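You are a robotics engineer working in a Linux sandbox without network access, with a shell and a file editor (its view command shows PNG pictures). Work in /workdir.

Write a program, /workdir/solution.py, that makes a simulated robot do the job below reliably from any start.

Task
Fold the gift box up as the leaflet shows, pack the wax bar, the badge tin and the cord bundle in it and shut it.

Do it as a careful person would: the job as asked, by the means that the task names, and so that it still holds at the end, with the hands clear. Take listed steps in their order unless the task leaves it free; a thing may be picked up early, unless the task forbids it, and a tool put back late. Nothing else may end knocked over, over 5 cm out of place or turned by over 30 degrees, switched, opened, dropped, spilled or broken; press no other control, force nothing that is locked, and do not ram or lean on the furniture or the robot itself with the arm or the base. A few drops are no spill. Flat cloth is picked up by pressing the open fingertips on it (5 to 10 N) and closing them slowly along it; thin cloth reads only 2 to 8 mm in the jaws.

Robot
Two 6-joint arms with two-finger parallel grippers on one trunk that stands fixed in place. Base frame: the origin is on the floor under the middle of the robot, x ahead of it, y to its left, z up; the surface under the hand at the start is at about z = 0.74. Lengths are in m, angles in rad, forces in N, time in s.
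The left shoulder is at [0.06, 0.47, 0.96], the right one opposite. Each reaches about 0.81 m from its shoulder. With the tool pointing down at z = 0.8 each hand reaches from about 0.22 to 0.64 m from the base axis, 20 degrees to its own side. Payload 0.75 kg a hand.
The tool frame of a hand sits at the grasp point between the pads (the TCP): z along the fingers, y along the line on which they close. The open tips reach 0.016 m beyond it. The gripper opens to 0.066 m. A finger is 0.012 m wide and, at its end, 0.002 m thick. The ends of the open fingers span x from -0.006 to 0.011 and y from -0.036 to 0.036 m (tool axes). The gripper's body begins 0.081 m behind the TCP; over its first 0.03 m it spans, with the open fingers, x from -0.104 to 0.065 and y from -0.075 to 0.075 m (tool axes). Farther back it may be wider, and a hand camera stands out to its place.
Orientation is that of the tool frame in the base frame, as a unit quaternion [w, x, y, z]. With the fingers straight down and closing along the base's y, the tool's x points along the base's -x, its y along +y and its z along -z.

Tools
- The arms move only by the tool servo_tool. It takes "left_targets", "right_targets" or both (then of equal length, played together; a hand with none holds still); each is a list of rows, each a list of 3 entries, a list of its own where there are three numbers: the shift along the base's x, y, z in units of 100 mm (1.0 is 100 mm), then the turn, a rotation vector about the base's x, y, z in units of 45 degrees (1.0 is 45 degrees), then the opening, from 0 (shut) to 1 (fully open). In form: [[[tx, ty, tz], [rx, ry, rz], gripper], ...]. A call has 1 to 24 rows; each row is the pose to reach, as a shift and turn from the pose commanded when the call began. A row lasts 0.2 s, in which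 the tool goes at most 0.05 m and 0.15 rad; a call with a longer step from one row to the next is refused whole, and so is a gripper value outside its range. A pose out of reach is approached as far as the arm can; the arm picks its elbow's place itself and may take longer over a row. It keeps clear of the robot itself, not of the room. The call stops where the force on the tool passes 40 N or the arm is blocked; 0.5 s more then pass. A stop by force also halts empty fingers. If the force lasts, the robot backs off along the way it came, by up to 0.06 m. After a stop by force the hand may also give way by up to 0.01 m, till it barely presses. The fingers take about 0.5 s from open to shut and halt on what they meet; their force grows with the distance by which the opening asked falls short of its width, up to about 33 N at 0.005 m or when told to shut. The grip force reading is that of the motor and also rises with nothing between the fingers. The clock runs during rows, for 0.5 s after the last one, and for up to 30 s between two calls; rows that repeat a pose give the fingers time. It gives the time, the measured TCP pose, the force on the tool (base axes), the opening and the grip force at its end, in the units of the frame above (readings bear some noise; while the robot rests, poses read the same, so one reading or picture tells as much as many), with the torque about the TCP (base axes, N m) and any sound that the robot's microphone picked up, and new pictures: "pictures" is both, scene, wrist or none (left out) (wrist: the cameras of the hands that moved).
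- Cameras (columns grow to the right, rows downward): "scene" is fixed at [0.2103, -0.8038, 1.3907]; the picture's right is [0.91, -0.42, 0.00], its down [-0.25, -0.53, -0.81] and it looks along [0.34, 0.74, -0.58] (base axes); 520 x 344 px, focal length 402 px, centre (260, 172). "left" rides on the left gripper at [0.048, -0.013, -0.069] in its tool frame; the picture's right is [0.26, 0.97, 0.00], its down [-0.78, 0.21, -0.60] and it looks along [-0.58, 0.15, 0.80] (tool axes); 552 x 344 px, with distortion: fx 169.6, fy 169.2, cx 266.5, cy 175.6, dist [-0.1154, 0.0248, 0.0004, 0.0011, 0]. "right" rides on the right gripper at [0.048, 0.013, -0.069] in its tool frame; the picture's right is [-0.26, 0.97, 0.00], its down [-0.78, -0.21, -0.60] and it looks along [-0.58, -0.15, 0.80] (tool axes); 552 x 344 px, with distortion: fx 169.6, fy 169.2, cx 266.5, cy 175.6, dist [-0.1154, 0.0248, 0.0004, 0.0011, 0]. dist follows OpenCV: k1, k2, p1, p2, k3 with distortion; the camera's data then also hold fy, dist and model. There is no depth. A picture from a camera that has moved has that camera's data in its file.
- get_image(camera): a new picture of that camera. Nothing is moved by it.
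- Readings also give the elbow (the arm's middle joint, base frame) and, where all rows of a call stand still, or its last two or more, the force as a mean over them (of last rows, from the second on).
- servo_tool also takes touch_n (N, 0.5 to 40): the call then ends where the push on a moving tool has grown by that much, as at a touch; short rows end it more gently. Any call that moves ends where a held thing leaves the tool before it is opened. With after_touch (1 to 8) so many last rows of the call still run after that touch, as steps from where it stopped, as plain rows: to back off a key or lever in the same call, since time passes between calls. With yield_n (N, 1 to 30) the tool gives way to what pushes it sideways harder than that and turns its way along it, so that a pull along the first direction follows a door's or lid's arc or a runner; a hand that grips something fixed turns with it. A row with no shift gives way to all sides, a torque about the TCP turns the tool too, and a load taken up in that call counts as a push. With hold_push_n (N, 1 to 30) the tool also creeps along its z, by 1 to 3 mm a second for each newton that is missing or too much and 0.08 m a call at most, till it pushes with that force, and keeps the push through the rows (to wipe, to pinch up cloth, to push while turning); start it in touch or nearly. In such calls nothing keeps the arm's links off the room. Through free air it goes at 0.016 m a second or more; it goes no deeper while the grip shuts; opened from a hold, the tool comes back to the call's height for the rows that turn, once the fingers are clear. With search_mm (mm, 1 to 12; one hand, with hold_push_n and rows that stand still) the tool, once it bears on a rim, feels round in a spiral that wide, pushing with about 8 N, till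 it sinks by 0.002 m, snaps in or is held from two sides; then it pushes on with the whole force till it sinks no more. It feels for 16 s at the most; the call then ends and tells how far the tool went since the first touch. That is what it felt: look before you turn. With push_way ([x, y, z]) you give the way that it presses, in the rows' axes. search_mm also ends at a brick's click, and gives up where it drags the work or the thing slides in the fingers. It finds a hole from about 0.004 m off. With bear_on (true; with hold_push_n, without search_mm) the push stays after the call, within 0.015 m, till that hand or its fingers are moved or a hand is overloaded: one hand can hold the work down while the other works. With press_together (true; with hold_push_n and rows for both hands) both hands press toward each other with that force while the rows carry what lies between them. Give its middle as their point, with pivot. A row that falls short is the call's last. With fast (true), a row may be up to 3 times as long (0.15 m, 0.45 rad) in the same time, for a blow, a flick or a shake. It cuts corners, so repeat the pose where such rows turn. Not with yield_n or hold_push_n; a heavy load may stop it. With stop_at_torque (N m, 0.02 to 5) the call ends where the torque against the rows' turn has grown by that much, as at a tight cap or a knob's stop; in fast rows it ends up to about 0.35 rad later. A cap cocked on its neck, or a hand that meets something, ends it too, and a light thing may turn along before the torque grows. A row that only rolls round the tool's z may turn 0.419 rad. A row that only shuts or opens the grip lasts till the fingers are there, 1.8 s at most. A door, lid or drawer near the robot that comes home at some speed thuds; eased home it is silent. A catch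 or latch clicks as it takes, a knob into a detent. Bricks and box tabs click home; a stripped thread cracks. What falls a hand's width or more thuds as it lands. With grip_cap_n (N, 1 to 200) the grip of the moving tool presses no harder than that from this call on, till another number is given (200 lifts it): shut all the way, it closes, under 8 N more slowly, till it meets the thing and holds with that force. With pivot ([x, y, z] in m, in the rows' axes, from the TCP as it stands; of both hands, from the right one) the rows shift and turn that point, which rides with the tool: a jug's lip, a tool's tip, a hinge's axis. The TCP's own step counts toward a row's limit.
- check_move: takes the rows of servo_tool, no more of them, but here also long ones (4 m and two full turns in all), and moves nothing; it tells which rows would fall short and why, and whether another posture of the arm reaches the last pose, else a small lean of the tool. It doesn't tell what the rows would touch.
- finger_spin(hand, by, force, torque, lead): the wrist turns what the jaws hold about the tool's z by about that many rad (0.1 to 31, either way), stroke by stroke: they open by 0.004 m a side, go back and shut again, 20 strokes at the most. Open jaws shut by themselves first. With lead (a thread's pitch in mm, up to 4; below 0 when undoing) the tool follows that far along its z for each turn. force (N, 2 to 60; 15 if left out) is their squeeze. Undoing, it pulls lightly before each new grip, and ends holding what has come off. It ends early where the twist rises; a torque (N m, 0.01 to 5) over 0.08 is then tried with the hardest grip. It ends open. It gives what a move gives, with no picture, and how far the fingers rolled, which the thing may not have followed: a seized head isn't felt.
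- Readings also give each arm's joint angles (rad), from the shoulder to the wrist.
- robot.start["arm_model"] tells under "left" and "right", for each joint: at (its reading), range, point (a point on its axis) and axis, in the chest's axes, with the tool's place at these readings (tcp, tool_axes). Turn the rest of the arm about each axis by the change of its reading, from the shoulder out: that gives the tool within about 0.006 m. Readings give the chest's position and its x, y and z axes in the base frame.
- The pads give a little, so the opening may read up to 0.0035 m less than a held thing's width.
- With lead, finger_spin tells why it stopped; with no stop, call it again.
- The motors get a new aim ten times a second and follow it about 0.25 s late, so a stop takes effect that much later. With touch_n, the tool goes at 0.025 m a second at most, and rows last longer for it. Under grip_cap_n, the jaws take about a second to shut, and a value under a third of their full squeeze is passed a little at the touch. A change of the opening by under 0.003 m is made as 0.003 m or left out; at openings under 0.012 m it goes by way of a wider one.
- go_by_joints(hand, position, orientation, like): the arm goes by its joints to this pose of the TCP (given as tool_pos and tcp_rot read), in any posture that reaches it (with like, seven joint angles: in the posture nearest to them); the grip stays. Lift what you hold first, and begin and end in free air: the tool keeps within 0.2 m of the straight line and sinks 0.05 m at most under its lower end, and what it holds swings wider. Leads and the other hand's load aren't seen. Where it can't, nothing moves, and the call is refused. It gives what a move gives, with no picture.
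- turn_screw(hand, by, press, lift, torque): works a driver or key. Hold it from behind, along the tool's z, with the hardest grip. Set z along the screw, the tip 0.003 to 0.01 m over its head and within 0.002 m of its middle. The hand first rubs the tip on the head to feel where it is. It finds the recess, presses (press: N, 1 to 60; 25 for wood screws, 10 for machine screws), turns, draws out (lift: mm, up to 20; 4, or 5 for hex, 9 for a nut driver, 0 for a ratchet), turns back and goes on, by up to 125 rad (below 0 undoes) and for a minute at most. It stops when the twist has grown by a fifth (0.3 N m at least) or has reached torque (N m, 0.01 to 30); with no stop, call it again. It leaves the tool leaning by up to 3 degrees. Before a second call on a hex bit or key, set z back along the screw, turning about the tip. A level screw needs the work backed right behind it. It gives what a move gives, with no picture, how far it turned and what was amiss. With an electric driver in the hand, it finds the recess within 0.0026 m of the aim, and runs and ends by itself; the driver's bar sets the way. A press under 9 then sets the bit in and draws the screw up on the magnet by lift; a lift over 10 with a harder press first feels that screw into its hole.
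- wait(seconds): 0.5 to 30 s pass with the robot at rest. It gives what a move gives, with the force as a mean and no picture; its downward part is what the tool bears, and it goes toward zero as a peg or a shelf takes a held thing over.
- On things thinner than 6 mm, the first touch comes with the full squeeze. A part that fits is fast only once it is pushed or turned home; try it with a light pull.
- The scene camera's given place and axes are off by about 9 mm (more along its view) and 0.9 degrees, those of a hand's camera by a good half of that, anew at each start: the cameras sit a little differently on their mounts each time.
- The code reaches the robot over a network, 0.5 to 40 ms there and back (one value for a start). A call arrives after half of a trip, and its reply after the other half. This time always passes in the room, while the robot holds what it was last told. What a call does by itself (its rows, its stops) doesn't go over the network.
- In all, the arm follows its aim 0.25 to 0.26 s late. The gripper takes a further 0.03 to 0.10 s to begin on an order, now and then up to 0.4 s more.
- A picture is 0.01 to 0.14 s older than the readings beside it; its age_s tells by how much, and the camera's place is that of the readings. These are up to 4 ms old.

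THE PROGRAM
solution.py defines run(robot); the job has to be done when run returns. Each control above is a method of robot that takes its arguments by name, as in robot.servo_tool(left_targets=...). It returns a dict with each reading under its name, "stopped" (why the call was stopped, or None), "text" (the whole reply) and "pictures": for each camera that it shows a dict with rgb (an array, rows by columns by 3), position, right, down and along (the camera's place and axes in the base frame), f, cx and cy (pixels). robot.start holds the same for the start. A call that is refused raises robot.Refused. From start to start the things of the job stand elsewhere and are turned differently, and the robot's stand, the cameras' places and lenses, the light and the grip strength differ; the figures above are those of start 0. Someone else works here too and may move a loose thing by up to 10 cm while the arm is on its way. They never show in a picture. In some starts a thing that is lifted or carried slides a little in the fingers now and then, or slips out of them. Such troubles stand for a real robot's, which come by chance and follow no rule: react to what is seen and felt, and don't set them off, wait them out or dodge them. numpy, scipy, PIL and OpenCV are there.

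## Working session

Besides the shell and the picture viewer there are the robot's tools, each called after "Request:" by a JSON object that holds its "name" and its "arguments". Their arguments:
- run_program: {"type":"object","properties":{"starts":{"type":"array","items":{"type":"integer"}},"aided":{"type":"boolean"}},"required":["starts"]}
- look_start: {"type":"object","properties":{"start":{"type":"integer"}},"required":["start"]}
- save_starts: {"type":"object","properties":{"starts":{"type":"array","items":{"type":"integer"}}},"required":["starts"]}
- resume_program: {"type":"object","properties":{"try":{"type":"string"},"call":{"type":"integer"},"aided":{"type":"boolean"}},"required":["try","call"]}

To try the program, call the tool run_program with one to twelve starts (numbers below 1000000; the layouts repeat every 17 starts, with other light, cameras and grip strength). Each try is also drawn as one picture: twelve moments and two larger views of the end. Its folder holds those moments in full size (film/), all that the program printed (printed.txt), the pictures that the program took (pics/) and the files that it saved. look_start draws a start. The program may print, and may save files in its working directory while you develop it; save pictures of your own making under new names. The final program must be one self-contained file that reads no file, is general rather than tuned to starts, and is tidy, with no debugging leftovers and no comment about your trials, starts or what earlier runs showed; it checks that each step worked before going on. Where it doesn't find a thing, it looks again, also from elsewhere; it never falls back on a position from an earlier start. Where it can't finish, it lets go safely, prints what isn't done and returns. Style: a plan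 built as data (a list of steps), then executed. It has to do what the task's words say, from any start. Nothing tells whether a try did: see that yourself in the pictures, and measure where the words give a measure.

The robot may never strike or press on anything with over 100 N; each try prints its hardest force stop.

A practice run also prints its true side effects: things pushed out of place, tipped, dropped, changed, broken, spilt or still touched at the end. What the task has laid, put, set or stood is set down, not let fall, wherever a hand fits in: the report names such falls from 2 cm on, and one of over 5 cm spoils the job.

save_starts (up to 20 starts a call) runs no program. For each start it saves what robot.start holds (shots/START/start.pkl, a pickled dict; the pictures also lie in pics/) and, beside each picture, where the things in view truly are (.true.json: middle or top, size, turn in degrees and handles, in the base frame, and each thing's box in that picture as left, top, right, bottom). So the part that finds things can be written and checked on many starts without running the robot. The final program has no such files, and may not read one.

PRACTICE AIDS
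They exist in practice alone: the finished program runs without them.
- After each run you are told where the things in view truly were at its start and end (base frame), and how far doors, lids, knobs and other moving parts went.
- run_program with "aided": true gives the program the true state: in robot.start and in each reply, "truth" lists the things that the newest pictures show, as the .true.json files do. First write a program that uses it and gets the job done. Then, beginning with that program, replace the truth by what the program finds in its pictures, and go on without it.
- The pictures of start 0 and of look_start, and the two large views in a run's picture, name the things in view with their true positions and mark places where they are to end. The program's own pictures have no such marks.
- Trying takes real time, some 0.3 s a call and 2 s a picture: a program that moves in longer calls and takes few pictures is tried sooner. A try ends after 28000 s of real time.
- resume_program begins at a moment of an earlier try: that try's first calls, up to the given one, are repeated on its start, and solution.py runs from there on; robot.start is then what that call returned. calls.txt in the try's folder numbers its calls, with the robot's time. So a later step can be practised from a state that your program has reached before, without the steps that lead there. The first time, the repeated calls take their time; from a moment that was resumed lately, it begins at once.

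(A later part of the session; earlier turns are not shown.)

```bash
cd /workdir; ls; cat build.sh; cat src/a_geom.py src/b_box.py
```

```text
build.sh
exp
pics
runs
shots
solution.py
src
start0
w
#!/bin/bash
cd /workdir; cat src/[a-e]_*.py exp/lib1.py exp/$1.py > solution.py
import cv2
import numpy as np
from scipy.ndimage import map_coordinates
from scipy.spatial.transform import Rotation

# ---------------------------------------------------------------- geometry
# Lengths are in mm and angles in degrees; poses are 4 x 4 matrices.

TABLE_Z = 740.0
X, Y, Z = np.eye(3)


def vec(*values):
    return np.array(values, float)


def unit(v):
    return v / np.maximum(np.linalg.norm(v, axis=-1, keepdims=True), 1e-9)


def rot(axis, angle=None):
    """Rotation by an angle about an axis, or by a rotation vector."""
    v = np.asarray(axis, float)
    if angle is not None:
        v = unit(v) * angle
    return cv2.Rodrigues(np.radians(v))[0]


def rotvec(R):
    return Rotation.from_matrix(R[:3, :3]).as_rotvec(degrees=True)


def pose(R=None, p=None):
    T = np.eye(4)
    if R is not None:
        T[:3, :3] = R
    if p is not None:
        T[:3, 3] = p
    return T


def inv(T):
    return pose(T[:3, :3].T, -T[:3, :3].T @ T[:3, 3])


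def apply(T, points):
    return np.asarray(points, float) @ T[:3, :3].T + T[:3, 3]


def turn_about(point, axis, angle):
    R = rot(axis, angle)
    return pose(R, point - R @ point)


def flat_pose(x, y, yaw, z=TABLE_Z):
    return pose(rot(Z, yaw), (x, y, z))


def yaw_of(T):
    return np.degrees(np.arctan2(T[1, 0], T[0, 0]))


def wrap(angle, period=360.0):
    return (angle + period / 2) % period - period / 2


def blend(A, B, t):
    return pose(rot(t * rotvec(B[:3, :3] @ A[:3, :3].T)) @ A[:3, :3], (1 - t) * A[:3, 3] + t * B[:3, 3])


def orthonormal(R):
    u, _, vt = np.linalg.svd(R)
    return u @ vt


# ---------------------------------------------------------------- the box
# Box frame: origin on the table under the middle of the floor, y toward the lid.

CARD = 3.0
HALF_W, HALF_D, WALL = 76.5, 81.5, 51.0
EAR_Y, TOP_Y, INNER_Y, LID_Y, FLAP_Y, WING_X = 78.2, 132.6, 139.3, 132.4, 285.0, 72.0


def band(x0, y0, x1, y1):
    return [(-x0, y0), (x0, y0), (x1, y1), (-x1, y1)]


def make_panels():
    """name: (parent, point on the crease, way from the crease into the panel, outline)."""
    panels = {
        'floor': (None, None, None, band(HALF_W, -HALF_D, HALF_W, HALF_D)),
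        'front': ('floor', (0, -HALF_D), (0, -1), band(HALF_W, -HALF_D, HALF_W, -TOP_Y)),
        'rim': ('front', (0, -TOP_Y), (0, -1), band(73.5, -TOP_Y, 73.5, -INNER_Y)),
        'inner': ('rim', (0, -INNER_Y), (0, -1), band(73.0, -INNER_Y, 70.5, -187.5)),
        'back': ('floor', (0, HALF_D), (0, 1), band(HALF_W, HALF_D, HALF_W, LID_Y)),
        'lid': ('back', (0, LID_Y), (0, 1), band(WING_X, LID_Y, WING_X, FLAP_Y)),
        'flap': ('lid', (0, FLAP_Y), (0, 1), band(67.0, FLAP_Y, 55.5, 328.0)),
    }
    wing = [(WING_X, 138), (82, 141), (92, 148), (104, 163), (115, 186), (115, 262), (WING_X, 279)]
    for s, tag in ((1, '+'), (-1, '-')):
        def mirror(outline, sy=1):
            return [(s * x, sy * y) for x, y in outline]
        side = [(HALF_W, -EAR_Y), (127.5, -EAR_Y), (127.5, EAR_Y), (HALF_W, EAR_Y)]
        panels['side' + tag] = ('floor', (s * HALF_W, 0), (s, 0), mirror(side))
        for sy, name, end in ((-1, 'front ear', 138.0), (1, 'back ear', 136.0)):
            ear = [(79.5, EAR_Y), (125.5, EAR_Y), (125.5, end - 20), (116.5, end), (79.5, end)]
            panels[name + tag] = ('side' + tag, (s * 102.5, sy * EAR_Y), (0, sy), mirror(ear, sy))
        panels['wing' + tag] = ('lid', (s * WING_X, 209), (s, 0), mirror(wing))
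        tab = [(25, -187.5), (58, -187.5), (56, -190.5), (27, -190.5)]
        panels['tab' + tag] = ('inner', (s * 41.5, -187.5), (0, -1), mirror(tab))
    return panels


class Panel:
    """A convex piece of the flat blank and the crease that it hangs on."""

    def __init__(self, parent, point, way, outline):
        self.parent = parent
        corners = np.array(outline, float)
        ahead = np.roll(corners, -1, 0)
        if np.sum(corners[:, 0] * ahead[:, 1] - corners[:, 1] * ahead[:, 0]) < 0:
            corners = corners[::-1]
        self.corners = corners
        self.edges = np.roll(corners, -1, 0) - corners
        self.normals = unit(self.edges[:, ::-1] * (1, -1))
        self.offsets = np.sum(self.normals * corners, 1)
        if parent:
            self.point = vec(*point, CARD / 2)
            self.way = vec(*way, 0)
            self.axis = np.cross(self.way, Z)

    def outside(self, xy):
        """How far flat points lie outside the outline (negative inside)."""
        return np.max(xy @ self.normals.T - self.offsets, -1)


PANELS = {name: Panel(*data) for name, data in make_panels().items()}


def panel_poses(angles):
    """For each panel, the move from its place in the flat blank to its folded place."""
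    poses = {}
    for name, panel in PANELS.items():
        if panel.parent is None:
            poses[name] = np.eye(4)
        elif angles.get(name):
            poses[name] = poses[panel.parent] @ turn_about(panel.point, panel.axis, angles[name])
        else:
            poses[name] = poses[panel.parent]
    return poses


def cut_edge_points(step=5.0):
    """Points along the cut edges of the flat blank: panel index, place, outward normal."""
    index, points, normals = [], [], []
    for i, (name, panel) in enumerate(PANELS.items()):
        joined = [p for n, p in PANELS.items() if p.parent == name or n == panel.parent]
        for corner, edge, normal in zip(panel.corners, panel.edges, panel.normals):
            count = int(np.linalg.norm(edge) / step)
            for t in (np.arange(count) + 0.5) / max(count, 1):
                point = corner + t * edge
                if all(other.outside(point + 0.5 * normal) > 0 for other in joined):
                    index.append(i)
                    points.append((*point, CARD / 2))
                    normals.append((*normal, 0))
    return np.array(index), np.array(points), np.array(normals)


EDGE_PANEL, EDGE_POINT, EDGE_NORMAL = cut_edge_points()


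def first_hit(poses, eye, points):
    """Share of the way from the eye to each point at which the ray first meets card."""
    nearest = np.full(len(points), np.inf)
    for name, panel in PANELS.items():
        back = inv(poses[name])
        start = apply(back, eye)
        ray = apply(back, points) - start
        t = (CARD / 2 - start[2]) / np.where(abs(ray[:, 2]) < 1e-6, 1e-6, ray[:, 2])
        hit = (t > 0) & (panel.outside(start[:2] + t[:, None] * ray[:, :2]) < 0)
        nearest = np.where(hit, np.minimum(nearest, t), nearest)
    return nearest
```

```bash
cd /workdir; cat src/c_cam.py src/d_track.py src/e_kin.py
```

```text
# ---------------------------------------------------------------- pictures

class Picture:
    """A camera picture with its lens, and the colour planes that the fits use."""

    def __init__(self, data):
        self.rgb = np.asarray(data['rgb'])
        self.size = vec(*self.rgb.shape[1::-1])
        self.focal = vec(data['f'], data.get('fy', data['f']))
        self.centre = vec(data['cx'], data['cy'])
        self.dist = vec(*data.get('dist', (0, 0, 0, 0, 0)))
        axes = orthonormal(np.array([data['right'], data['down'], data['along']], float).T)
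        self.read_pose = pose(axes, 1000 * vec(*data['position']))
        self.smooth = cv2.GaussianBlur(self.rgb.astype(np.float32), (0, 0), 0.7)
        self.value = self.smooth.max(2)

    def project(self, points):
        """Pixels of points given in the camera's frame."""
        xy = points[..., :2] / np.maximum(points[..., 2:], 1.0)
        x, y = xy[..., 0], xy[..., 1]
        k1, k2, p1, p2, k3 = self.dist
        r2 = x * x + y * y
        gain = 1 + r2 * (k1 + r2 * (k2 + r2 * k3))
        bent = np.stack([x * gain + 2 * p1 * x * y + p2 * (r2 + 2 * x * x),
                         y * gain + p1 * (r2 + 2 * y * y) + 2 * p2 * x * y], -1)
        return self.centre + self.focal * bent

    def rays(self, pixels):
        """Rays through pixels, in the camera's frame."""
        K = np.array([[self.focal[0], 0, self.centre[0]], [0, self.focal[1], self.centre[1]], [0, 0, 1]])
        flat = np.asarray(pixels, float).reshape(-1, 1, 2)
        stop = (cv2.TERM_CRITERIA_COUNT, 30, 0)
        xy = cv2.undistortPointsIter(flat, K, self.dist, None, None, stop)[:, 0]
        return np.c_[xy, np.ones(len(xy))]

    def holds(self, pixels, margin=2.0):
        return np.all((pixels > margin) & (pixels < self.size - 1 - margin), -1)


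def sample(plane, pixels):
    return map_coordinates(plane, [pixels[..., 1], pixels[..., 0]], order=1, mode='nearest')


def gauss_newton(residual, start, prior, spread, rounds=3, soft=0.6):
    """Robust least squares with a normal prior; gives the solution and its covariance."""
    x = np.array(start, float)
    for _ in range(rounds):
        r = residual(x)
        J = np.stack([(residual(x + 0.01 * e) - r) / 0.01 for e in np.eye(len(x))], 1)
        weight = 1 / (1 + (r / soft) ** 2)
        H = (J.T * weight) @ J + np.diag(1 / spread ** 2)
        x -= np.linalg.solve(H, (J.T * weight) @ r + (x - prior) / spread ** 2)
    return x, np.linalg.inv(H)


# ---------------------------------------------------------------- hand and eye

TIP = vec(2.5, 0, 16.0)


def nominal_mount(side):
    s = 1 if side == 'right' else -1
    axes = np.array([[-0.256 * s, 0.9666, 0], [-0.775, -0.2055 * s, -0.598], [-0.578, -0.1535 * s, 0.802]])
    return pose(orthonormal(axes.T), (48.0, 12.6 * s, -69.5))


def finger_outline(width):
    """Points on the fingertips' outline as the hand camera sees it, and their tangents (tool frame)."""
    near, far = vec(7.3, 0, 16), vec(-2.3, 0, 16)
    strut, pad = vec(0.209, 0.413, -1), vec(-0.346, 0.091, -1)
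    lines = [(near + 2.2 * Y, strut, np.arange(3, 26, 2.0), 1),
             (near, far - near, vec(0.25, 0.4, 0.6, 0.75), -1),
             (far, pad, np.arange(3, 36, 3.0), -1)]
    points = np.vstack([start + np.outer(ts, way) for start, way, ts, _ in lines]) + width / 2 * Y
    tangents = np.vstack([np.tile(sign * way, (len(ts), 1)) for _, way, ts, sign in lines])
    return np.vstack([points, points * (1, -1, 1)]), unit(np.vstack([tangents, tangents * (-1, 1, -1)]))


def fit_mount(side, shots):
    """The camera's pose in the tool frame, from (picture, opening) pairs that show the fingertips."""
    nominal = nominal_mount(side)

    def mount(x):
        return pose(rot(x[:3]) @ nominal[:3, :3], nominal[:3, 3] + x[3:])

    def look(x, picture, width):
        points, tangents = finger_outline(width)
        back = inv(mount(x))
        uv = picture.project(apply(back, points))
        way = unit(picture.project(apply(back, points + 0.1 * tangents)) - uv)
        return uv, way[:, ::-1] * (1, -1)

    x = np.zeros(6)
    for reach in (24, 16, 10, 6, 4, 2):
        offsets = np.arange(-reach, reach + 0.01, 0.25)
        found = []
        for picture, width in shots:
            uv, normal = look(x, picture, width)
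            n = normal[:, None]
            grid = uv[:, None] + n * offsets[:, None]
            inside, outside = sample(picture.value, grid - n), sample(picture.value, grid + n)
            score = (outside - inside) * (sample(picture.value, grid - 2.5 * n) < 90)
            found.append((uv + normal * offsets[score.argmax(1), None], normal, score.max(1) > 15))

        def residual(x):
            return np.concatenate([np.sum((look(x, *shot)[0] - uv) * normal, 1)[good] / 0.3
                                   for shot, (uv, normal, good) in zip(shots, found)])

        x, _ = gauss_newton(residual, x, np.zeros(6), vec(0.5, 0.5, 0.5, 4, 4, 5), soft=max(reach / 1.5, 1.5))
    fitted = np.sum(abs(residual(x)) < 3) / sum(len(good) for _, _, good in found)
    return mount(x), fitted


# ---------------------------------------------------------------- tracking the box

def table_plane(picture):
    """A colour plane that is high on the blue table and near zero on card and on dark things."""
    rgb = picture.smooth
    return rgb[..., 2] - 0.62 * rgb[..., 0]


def fit_box(picture, camera, angles, free=(), spread=(3.0, 10.0), reaches=(24, 14, 8, 5, 3, 2), pivot=None):
    """Fit the camera's pose in the box frame, and the angles of the free creases, to the card's outline."""
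    plane = table_plane(picture)
    pivot = camera[:3, 3] if pivot is None else pivot

    def state(x):
        R = rot(x[:3])
        return pose(R, pivot - R @ pivot + x[3:6]) @ camera, {**angles, **dict(zip(free, x[6:]))}

    prior = np.r_[np.zeros(6), [angles.get(n, 0.0) for n in free]]
    sigma = np.r_[[spread[0]] * 3, [spread[1]] * 3, [15.0] * len(free)]
    x = prior.copy()
    for reach in reaches:
        cam, now = state(x)
        poses = panel_poses(now)
        stack = np.array(list(poses.values()))[EDGE_PANEL]
        R = stack[:, :3, :3]
        middle = np.einsum('nij,nj->ni', R, EDGE_POINT) + stack[:, :3, 3]
        tangent = np.einsum('nij,nj->ni', R, np.cross(Z, EDGE_NORMAL))
        eye, back = cam[:3, 3], inv(cam)
        sight = middle - eye
        across = unit(np.cross(tangent, sight))
        across *= np.sign(np.sum(across * np.einsum('nij,nj->ni', R, EDGE_NORMAL), 1))[:, None]
        face = np.sign(np.sum(across * R[:, :, 2], 1))
        local = EDGE_POINT + np.outer(face, Z) * CARD / 2
        points = middle + R[:, :, 2] * face[:, None] * CARD / 2
        in_cam = apply(back, points)
        uv = picture.project(in_cam)
        way = unit(picture.project(apply(back, points + 0.1 * tangent)) - uv)
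        normal = way[:, ::-1] * (1, -1)
        normal *= np.sign(np.sum(normal * (picture.project(apply(back, points + across)) - uv), 1))[:, None]
        pixel = np.linalg.norm(sight, axis=1, keepdims=True) / picture.focal[0]
        good = (in_cam[:, 2] > 15) & picture.holds(uv, 4)
        for gap in (1.5, 4.0, 0.6 * reach + 2):
            good &= np.isinf(first_hit(poses, eye, points + across * pixel * gap))
        offsets = np.arange(-reach, reach + 0.01, 0.25)
        n = normal[:, None]
        grid = uv[:, None] + n * offsets[:, None]
        score = sample(plane, grid + n) - sample(plane, grid - n)
        red, blue = sample(picture.smooth[..., 0], grid - 3 * n), sample(picture.smooth[..., 2], grid - 3 * n)
        score *= (red > 1.15 * blue) & (red > 55)
        seen = good & (sample(picture.value, uv - 3 * normal) > 55)
        good &= score.max(1) > 12
        target = (uv + normal * offsets[score.argmax(1), None])[good]
        index, local, normal = EDGE_PANEL[good], local[good], normal[good]
        if good.sum() < 10:
            return None

        def pixels(x):
            cam, now = state(x)
            stack = (inv(cam) @ np.array(list(panel_poses(now).values())))[index]
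            return picture.project(np.einsum('nij,nj->ni', stack[:, :3, :3], local) + stack[:, :3, 3])

        def residual(x):
            return np.sum((pixels(x) - target) * normal, 1)

        x, cov = gauss_newton(residual, x, prior, sigma, soft=max(reach / 4, 0.6))
    r = residual(x)
    cam, now = state(x)
    return dict(camera=cam, angles=now, cov=cov, count=int(np.sum(abs(r) < 1)), seen=int(seen.sum()), r=r,
                uv=pixels(x), target=target, index=index, local=local)


# ---------------------------------------------------------------- arm kinematics

UPPER_ARM, ELBOW_OFFSET, FOREARM, HAND = 305.8, 11.23, 300.0, 199.7
JOINT_RANGE = np.degrees([[-3.05, 3.05], [-1.815, 1.2217], [0.035, 3.1], [-3.05, 3.05], [-1.83, 2.199], [-3.05, 3.05]])


def shoulder_of(side):
    return vec(60, 470 if side == 'left' else -470, 960)


def joints_for(side, tool, near=None):
    """Joint angles for a tool pose (the wrist posture nearest to `near`), or None out of reach."""
    wrist = tool[:3, 3] - HAND * tool[:3, 2] - shoulder_of(side)
    distance = np.linalg.norm(wrist)
    if distance >= UPPER_ARM + FOREARM:
        return None
    bend = np.degrees(np.arccos((distance ** 2 - UPPER_ARM ** 2 - FOREARM ** 2) / (2 * UPPER_ARM * FOREARM)))
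    inner = np.degrees(np.arcsin(FOREARM * np.sin(np.radians(bend)) / distance))
    q1 = np.degrees(np.arctan2(wrist[1], wrist[0]))
    q2 = np.degrees(np.arccos(wrist[2] / distance)) - inner - ELBOW_OFFSET
    q3 = bend + ELBOW_OFFSET
    R = (rot(Z, q1) @ rot(Y, q2 + q3)).T @ tool[:3, :3]
    q4, q5, q6 = np.degrees([np.arctan2(R[1, 2], R[0, 2]), np.arccos(np.clip(R[2, 2], -1, 1)),
                             np.arctan2(R[2, 1], -R[2, 0])])
    s = -1 if side == 'left' else 1
    options = [vec(s * q1, q2, q3, s * q4, q5, s * q6), vec(s * q1, q2, q3, s * q4 + 180, -q5, s * q6 + 180)]
    if near is None:
        return options[0]
    options = [near + wrap(q - near) for q in options]
    return min(options, key=lambda q: np.abs(q - near).sum())


def joint_margin(q):
    return -90.0 if q is None else np.min(np.minimum(q - JOINT_RANGE[:, 0], JOINT_RANGE[:, 1] - q))


def tool_at(side, q):
    """The tool's pose at these joint angles."""
    s = -1 if side == 'left' else 1
    swing = rot(Z, s * q[0])
    forearm = swing @ rot(Y, q[1] + q[2])
    R = forearm @ rot(Z, s * q[3]) @ rot(Y, q[4]) @ rot(Z, s * q[5])
    elbow = shoulder_of(side) + UPPER_ARM * (swing @ rot(Y, q[1] + ELBOW_OFFSET))[:, 2]
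    return pose(R, elbow + FOREARM * forearm[:, 2] + HAND * R[:, 2])
```

```bash
cd /workdir; cat exp/lib1.py exp/e2.py; cat w/dev.py w/mont.py
```

```text
import pickle
np.set_printoptions(precision=1,suppress=True,linewidth=200)
DOWN=np.diag([-1.,1,-1])
SH={'back wall':'back','right back ear':'back ear+','left back ear':'back ear-','lid':'lid','right side':'side+','left side':'side-','right lid wing':'wing+','left lid wing':'wing-','front wall':'front','right front ear':'front ear+','left front ear':'front ear-','wall top':'rim','inner wall':'inner','lid flap':'flap'}
def hand(tip,y,lean=(0,0,0),off=0):
    """tool pose: tip point (box frame), direction of tool y (deg about z from box x), then a lean rotvec; off: y offset of the point"""
    R=rot(lean)@rot(Z,y-90)@DOWN
    return pose(R,np.array(tip,float)-R@(TIP+off*Y))
class Bot:
    def __init__(s,robot,state=None):
        s.r=robot; s.last=robot.start; s.log=[]; s.n=0; s.ang={}; s.pics={}
        s.cmd={h:s.read(h) for h in('left','right')}
        s.g={h:s.last[h+'_gripper_width']*1e3 for h in('left','right')}
        s.err={h:(np.eye(3),np.zeros(3)) for h in('left','right')}
        s.note(robot.start,'start')
        if state: s.__dict__.update(pickle.loads(state))
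        else: s.M={h:fit_mount(h,[(Picture(robot.start['pictures'][h]),s.g[h])])[0] for h in('left','right')}
        s.B0=s.B=s.Bt
    def upd(s):
        T={t['name']:t for t in s.last.get('truth',[])}; s.T=T
        s.ang.update({SH[n[9:]]:t['now'] for n,t in T.items() if n[9:] in SH})
        if 'gift box' not in T: return
        b=T['gift box']; yaw=b['yaw']; s.tilt=b['tilt']; s.bz=b['centre'][2]*1e3-741.5
        s.Bt=flat_pose(b['centre'][0]*1e3,b['centre'][1]*1e3,yaw)
    def read(s,h):
        q=s.last[h+'_tcp_rot']; return pose(Rotation.from_quat([*q[1:],q[0]]).as_matrix(),1000*np.array(s.last[h+'_tool_pos']))
    def true(s,h):
        T=s.read(h); dR,dp=s.err[h]; R=dR@T[:3,:3]; return pose(R,apply(T,TIP)+dp-R@TIP)
    def toread(s,h,T):
        dR,dp=s.err[h]; R=dR.T@T[:3,:3]; return pose(R,apply(T,TIP)-dp-R@TIP)
    def here(s,h): return inv(s.B)@s.true(h)
    def aim(s,h):
        T=s.cmd[h]; dR,dp=s.err[h]; R=dR@T[:3,:3]; return inv(s.B)@pose(R,apply(T,TIP)+dp-R@TIP)
    def note(s,r,tag):
        s.last=r; s.upd()
        d={k:v for k,v in r.items() if k!='pictures'}; d['tag']=tag; d['cmd']=dict(s.cmd); d['pictures']={}
        d['state']={k:pickle.loads(pickle.dumps(getattr(s,k))) for k in('cmd','g','err','M','ang') if hasattr(s,k)}
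        for c,p in r.get('pictures',{}).items():
            f=f'my_{s.n:03d}_{c}.png'; cv2.imwrite(f,p['rgb'][...,::-1]); d['pictures'][c]={**{k:v for k,v in p.items() if k!='rgb'},'file':f}; s.pics[c]=p
        s.log.append(d); pickle.dump(s.log,open('log.pkl','wb')); s.n+=1
    def fit(s,h):
        s.B=s.Bt; T=s.here(h); pic=Picture(s.pics[h])
        f=fit_box(pic,T@s.M[h],s.ang,pivot=apply(T,TIP),spread=(1.5,5))
        if f is None or f['count']<25: print('   fit failed',f and f['count']); return
        Tt=s.B@f['camera']@inv(s.M[h]); T=s.read(h)
        s.err[h]=(Tt[:3,:3]@T[:3,:3].T,apply(Tt,TIP)-apply(T,TIP)); s.q=f"fit{f['count']}/{f['seen']} e{rotvec(s.err[h][0])}{s.err[h][1]}"
    def show(s,h,tag=''):
        r=s.last; T=inv(s.Bt)@s.true(h); w=r[h+'_gripper_width']*500
        ang=' '.join(f"{n}={a:.0f}" for n,a in s.ang.items() if abs(a)>0.6)
        D=inv(s.B0)@s.Bt
        extra=[l[:130] for l in r['text'].split('\n') if not l.startswith(('t:','left_','right_','chest','truth','left joints','right joints','stopped'))]
        Bi=s.Bt[:3,:3].T
        print(f"#{s.n-1} {tag} {h[0]} +{apply(T,TIP+w*Y)} -{apply(T,TIP-w*Y)} lag{Bi@(s.read(h)-s.cmd[h])[:3,3]} F{(Bi@vec(*r[h+'_ft_force'])).round()} w{2*w:.1f}/{r[h+'_grip_force']:.0f}N | {D[:2,3].round()} {yaw_of(D):.0f}y {s.tilt}t z{s.bz:.0f} {ang}",(r['stopped'] or '')[:60],*extra,getattr(s,'q',''))
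        s.q=''
    def path(s,h,way,v=40,w=7,pic=None,tag='',hold=0,quiet=False,**k):
        """way: list of (tool pose in the box frame or None, opening mm or None)"""
        pts=[]; Ta,ga=s.cmd[h],s.g[h]
        for T,g in way:
            T=Ta if T is None else s.toread(h,s.B@T); g=ga if g is None else g
            n=int(max(np.linalg.norm((T-Ta)[:3,3])/v,np.linalg.norm(rotvec(T@inv(Ta)))/w))+1
            for i in range(1,n+1): pts.append((blend(Ta,T,i/n),ga+(g-ga)*i/n))
            Ta,ga=T,g
        pts+=[pts[-1]]*hold
        while pts:
            ch,pts=pts[:24],pts[24:]; C=s.cmd[h]
            rows=[[list((T-C)[:3,3]/100),list(rotvec(T[:3,:3]@C[:3,:3].T)/45),float(np.clip(g/65.9,0,1))] for T,g in ch]
            r=s.r.servo_tool(**{h+'_targets':rows},pictures=(pic if not pts and pic else 'none'),**k)
            s.cmd[h]=ch[-1][0]; s.g[h]=ch[-1][1]; s.last=r
            bad=r['stopped'] or 'out of reach' in r['text']
            if bad or 'hold_push_n' in k: s.cmd[h]=s.read(h)
            s.note(r,tag)
            if bad: break
        if h in r['pictures']: s.fit(h); s.log[-1]['state']['err']=dict(s.err)
        if not quiet: s.show(h,tag)
        return r
    def go(s,h,T,g=None,**k): return s.path(h,[(T,g)],**k)
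    def fix(s,h,T,n=2,tol=0.8,**k):
        """close the gap between the measured and the wanted pose"""
        for i in range(n):
            H=s.here(h); dp=apply(T,TIP)-apply(H,TIP); dR=T[:3,:3]@H[:3,:3].T
            if np.linalg.norm(dp)<tol and np.linalg.norm(rotvec(dR))<.5: break
            C=s.aim(h); R=dR@C[:3,:3]; s.go(h,pose(R,apply(C,TIP)+dp-R@TIP),tag='fix',**k)
    def rel(s,h,d=(0,0,0),g=None,**k): return s.go(h,pose(p=d)@s.aim(h),g,**k)
    def q_(s,h): return np.degrees(np.delete(s.last[h+'_joint angles'],2))
    def travel(s,h,T,g=None,**k):
        Tr=s.toread(h,s.B@T); q1=joints_for(h,Tr); q0=joints_for(h,s.cmd[h],s.q_(h))
        if joint_margin(q1)<0: print('UNREACHABLE',q1)
        n=int(abs(q1-q0).max()/15)+1; way=[]; dR,dp=s.err[h]
        for i in range(1,n+1):
            t=i/n; R=tool_at(h,q0+(q1-q0)*t)[:3,:3]; p=(1-t)*apply(s.cmd[h],TIP)+t*apply(Tr,TIP)+dp; R=dR@R
            way.append((inv(s.B)@pose(R,p-R@TIP),g))
        return s.path(h,way,w=8,**k)
    def press(s,h,F,step=2,n=10,d=(0,0,-1)):
        d=vec(*d)
        for i in range(n):
            f=-(s.B[:3,:3]@d)@vec(*s.last[h+'_ft_force'])
            if f>F-1.5: break
            s.rel(h,d*np.clip((F-f)/3.5,.7,step),quiet=True,tag='press')
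        s.show(h,'pressed')
    def flap_pose(s,name,angle,r,along=0,sign=1,tiltx=0,off=0):
        """tool along the flap, tips r from the crease; tool y = sign * flap's inside normal"""
        p=PANELS[name]; P=panel_poses({**s.ang,name:angle})[name]
        z=-p.way; y=sign*Z; R=rot(Z,tiltx)@np.array([np.cross(y,z),y,z]).T
        return P@pose(R,p.point+p.way*r+p.axis*along+Z*off-R@TIP)
def run(robot):
    s=Bot(robot); h='right'
    s.fit(h)
    H=lambda z,x=-98: hand((x,0,z),0,(0,-2.8,0))
    s.go(h,H(50),pic='wrist',tag='high')
    s.go(h,H(8),tag='hover')
    s.fix(h,H(7),2,quiet=True)
    s.press(h,18,3)
    s.go(h,None,45,tag='close',grip_cap_n=12,hold=1)
    C=s.aim(h); w=s.last['right_gripper_width']*1e3; piv=apply(C,TIP+w/2*Y)
    s.go(h,turn_about(piv,Y,3)@C,w=1,tag='rot3')
    for a in (15,30,45,55):
        s.go(h,turn_about(piv,Y,a)@C,tag=f'rot{a}',w=4,pic='both' if a in(45,) else None)
    s.go(h,None,66,tag='open')
    s.rel(h,(0,0,12),tag='out')
    s.rel(h,(-20,0,60),tag='up',pic='both')
    for a in (75,90,110,130):
        a0=s.ang['side-']
        if a0<25: return
        s.B=s.Bt
        s.go(h,s.flap_pose('side-',a0,80),24,tag='above',pic='wrist')
        s.go(h,s.flap_pose('side-',a0,25),24,tag='straddle')
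        s.fix(h,s.flap_pose('side-',a0,25),1,quiet=True)
        s.go(h,None,0,tag='pinch',grip_cap_n=15)
        C=s.aim(h); p=PANELS['side-']
        s.path(h,[(turn_about(p.point,p.axis,t)@C,None) for t in np.linspace(0,a-a0,8)[1:]],tag=f'fold{a}',pic='both')
        s.go(h,None,50,tag='release')
        s.go(h,s.aim(h)@pose(p=(0,0,-55)),tag='away')
    s.rel(h,(0,0,30),pic='both')
    for i in range(3):
        s.note(robot.wait(seconds=10),'wait'); s.show(h)
import glob,pickle,sys,os
for f in sorted(glob.glob('/workdir/src/[a-e]_*.py')): exec(open(f).read())
np.set_printoptions(precision=1,suppress=True,linewidth=200)
SH={'back wall':'back','right back ear':'back ear+','left back ear':'back ear-','lid':'lid','right side':'side+','left side':'side-','right lid wing':'wing+','left lid wing':'wing-','front wall':'front','right front ear':'front ear+','left front ear':'front ear-','wall top':'rim','inner wall':'inner','lid flap':'flap'}
def rundir(n): return '/workdir/runs/'+n if '_' in str(n) else sorted(glob.glob('/workdir/runs/*'))[-1] if n=='L' else glob.glob(f'/workdir/runs/{int(n):03d}_*')[0]
def loadlog(n):
    d=rundir(n); log=pickle.load(open(d+'/log.pkl','rb'))
    for e in log:
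        for c,p in e['pictures'].items(): p['rgb']=cv2.imread(d+'/'+p['file'])[...,::-1].copy()
    return log
def toolpose(e,h):
    q=e[h+'_tcp_rot']; return pose(Rotation.from_quat([*q[1:],q[0]]).as_matrix(),1000*np.array(e[h+'_tool_pos']))
def truebox(e):
    T={t['name']:t for t in e['truth']}; b=T['gift box']; yaw=b['yaw']
    a=T.get('gift box inner wall'); c=T.get('gift box lid') or T.get('gift box back wall')
    if a and c:
        d=np.array(c['pivot'])-a['pivot']; y2=np.degrees(np.arctan2(d[1],d[0]))-90
        if abs(wrap(y2-yaw))<.8 and np.linalg.norm(d[:2])>.15: yaw=y2
    return flat_pose(b['centre'][0]*1e3,b['centre'][1]*1e3,yaw),{SH[n[9:]]:t['now'] for n,t in T.items() if n[9:] in SH}
def drawbox(pic,cam,angles,sc=1.5,f=None):
    im=cv2.resize(pic.rgb[...,::-1],None,fx=sc,fy=sc,interpolation=cv2.INTER_CUBIC); P=panel_poses(angles)
    for n,p in PANELS.items():
        pts=np.vstack([c+np.outer(np.linspace(0,1,30),e) for c,e in zip(p.corners,p.edges)]); pts=apply(P[n],np.c_[pts,np.full(len(pts),CARD/2)])
        vis=first_hit(P,cam[:3,3],pts)>.97; q=apply(inv(cam),pts); uv=pic.project(q)
        for u in uv[vis&(q[:,2]>10)&pic.holds(uv,0)]: im[int((u[1]+.5)*sc),int((u[0]+.5)*sc)]=(255,255,0)
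    if f:
        for u,r in zip(f['target'],f['r']): cv2.circle(im,tuple(((u+.5)*sc).astype(int)),1,(0,255,0) if abs(r)<1 else (0,0,255),-1)
    return im
def grid(ims,cols,name='/workdir/w/a.png'):
    H=max(i.shape[0] for i in ims);W=max(i.shape[1] for i in ims)
    ims=[np.pad(i,((0,H-i.shape[0]),(0,W-i.shape[1]),(0,0))) for i in ims]
    while len(ims)%cols: ims.append(ims[0]*0)
    cv2.imwrite(name,np.vstack([np.hstack(ims[i:i+cols]) for i in range(0,len(ims),cols)]))
import sys,cv2,numpy as np,glob
# usage: mont.py run cols scale names...
run=sys.argv[1]; d=sorted(glob.glob('/workdir/runs/*'))[-1] if run=='L' else glob.glob(f'/workdir/runs/{int(run):03d}_*')[0]
cols=int(sys.argv[2]); sc=float(sys.argv[3]); ims=[]
names=sys.argv[4:]
fs=[]
for n in names:
    if n in('r','l','s','w'): fs+=sorted(f for f in glob.glob(d+'/my_*.png') if f.split('_')[-1][0] in (n if n!='w' else 'rl'))
    elif n[0]=='f': fs+=glob.glob(d+f'/film/{int(n[1:]):02d}_*.png')
    else: fs+=glob.glob(d+f'/my_{int(n[:-1]):03d}_{n[-1]}*.png')
for f in fs:
    im=cv2.imread(f)
    if im.shape[0]!=344: im=cv2.resize(im,(int(im.shape[1]*344/im.shape[0]),344),interpolation=cv2.INTER_AREA)
    o=np.zeros((344,552,3),np.uint8); o[:,:im.shape[1]]=im[:,:552]
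    o=cv2.resize(o,None,fx=sc,fy=sc,interpolation=cv2.INTER_CUBIC if sc>1 else cv2.INTER_AREA)
    cv2.putText(o,f.split('/')[-1][:-4].replace('my_',''),(4,14),0,.5,(0,255,255),1); ims.append(o)
while len(ims)%cols: ims.append(ims[0]*0)
cv2.imwrite('/workdir/w/a.png',np.vstack([np.hstack(ims[i:i+cols]) for i in range(0,len(ims),cols)]))
```

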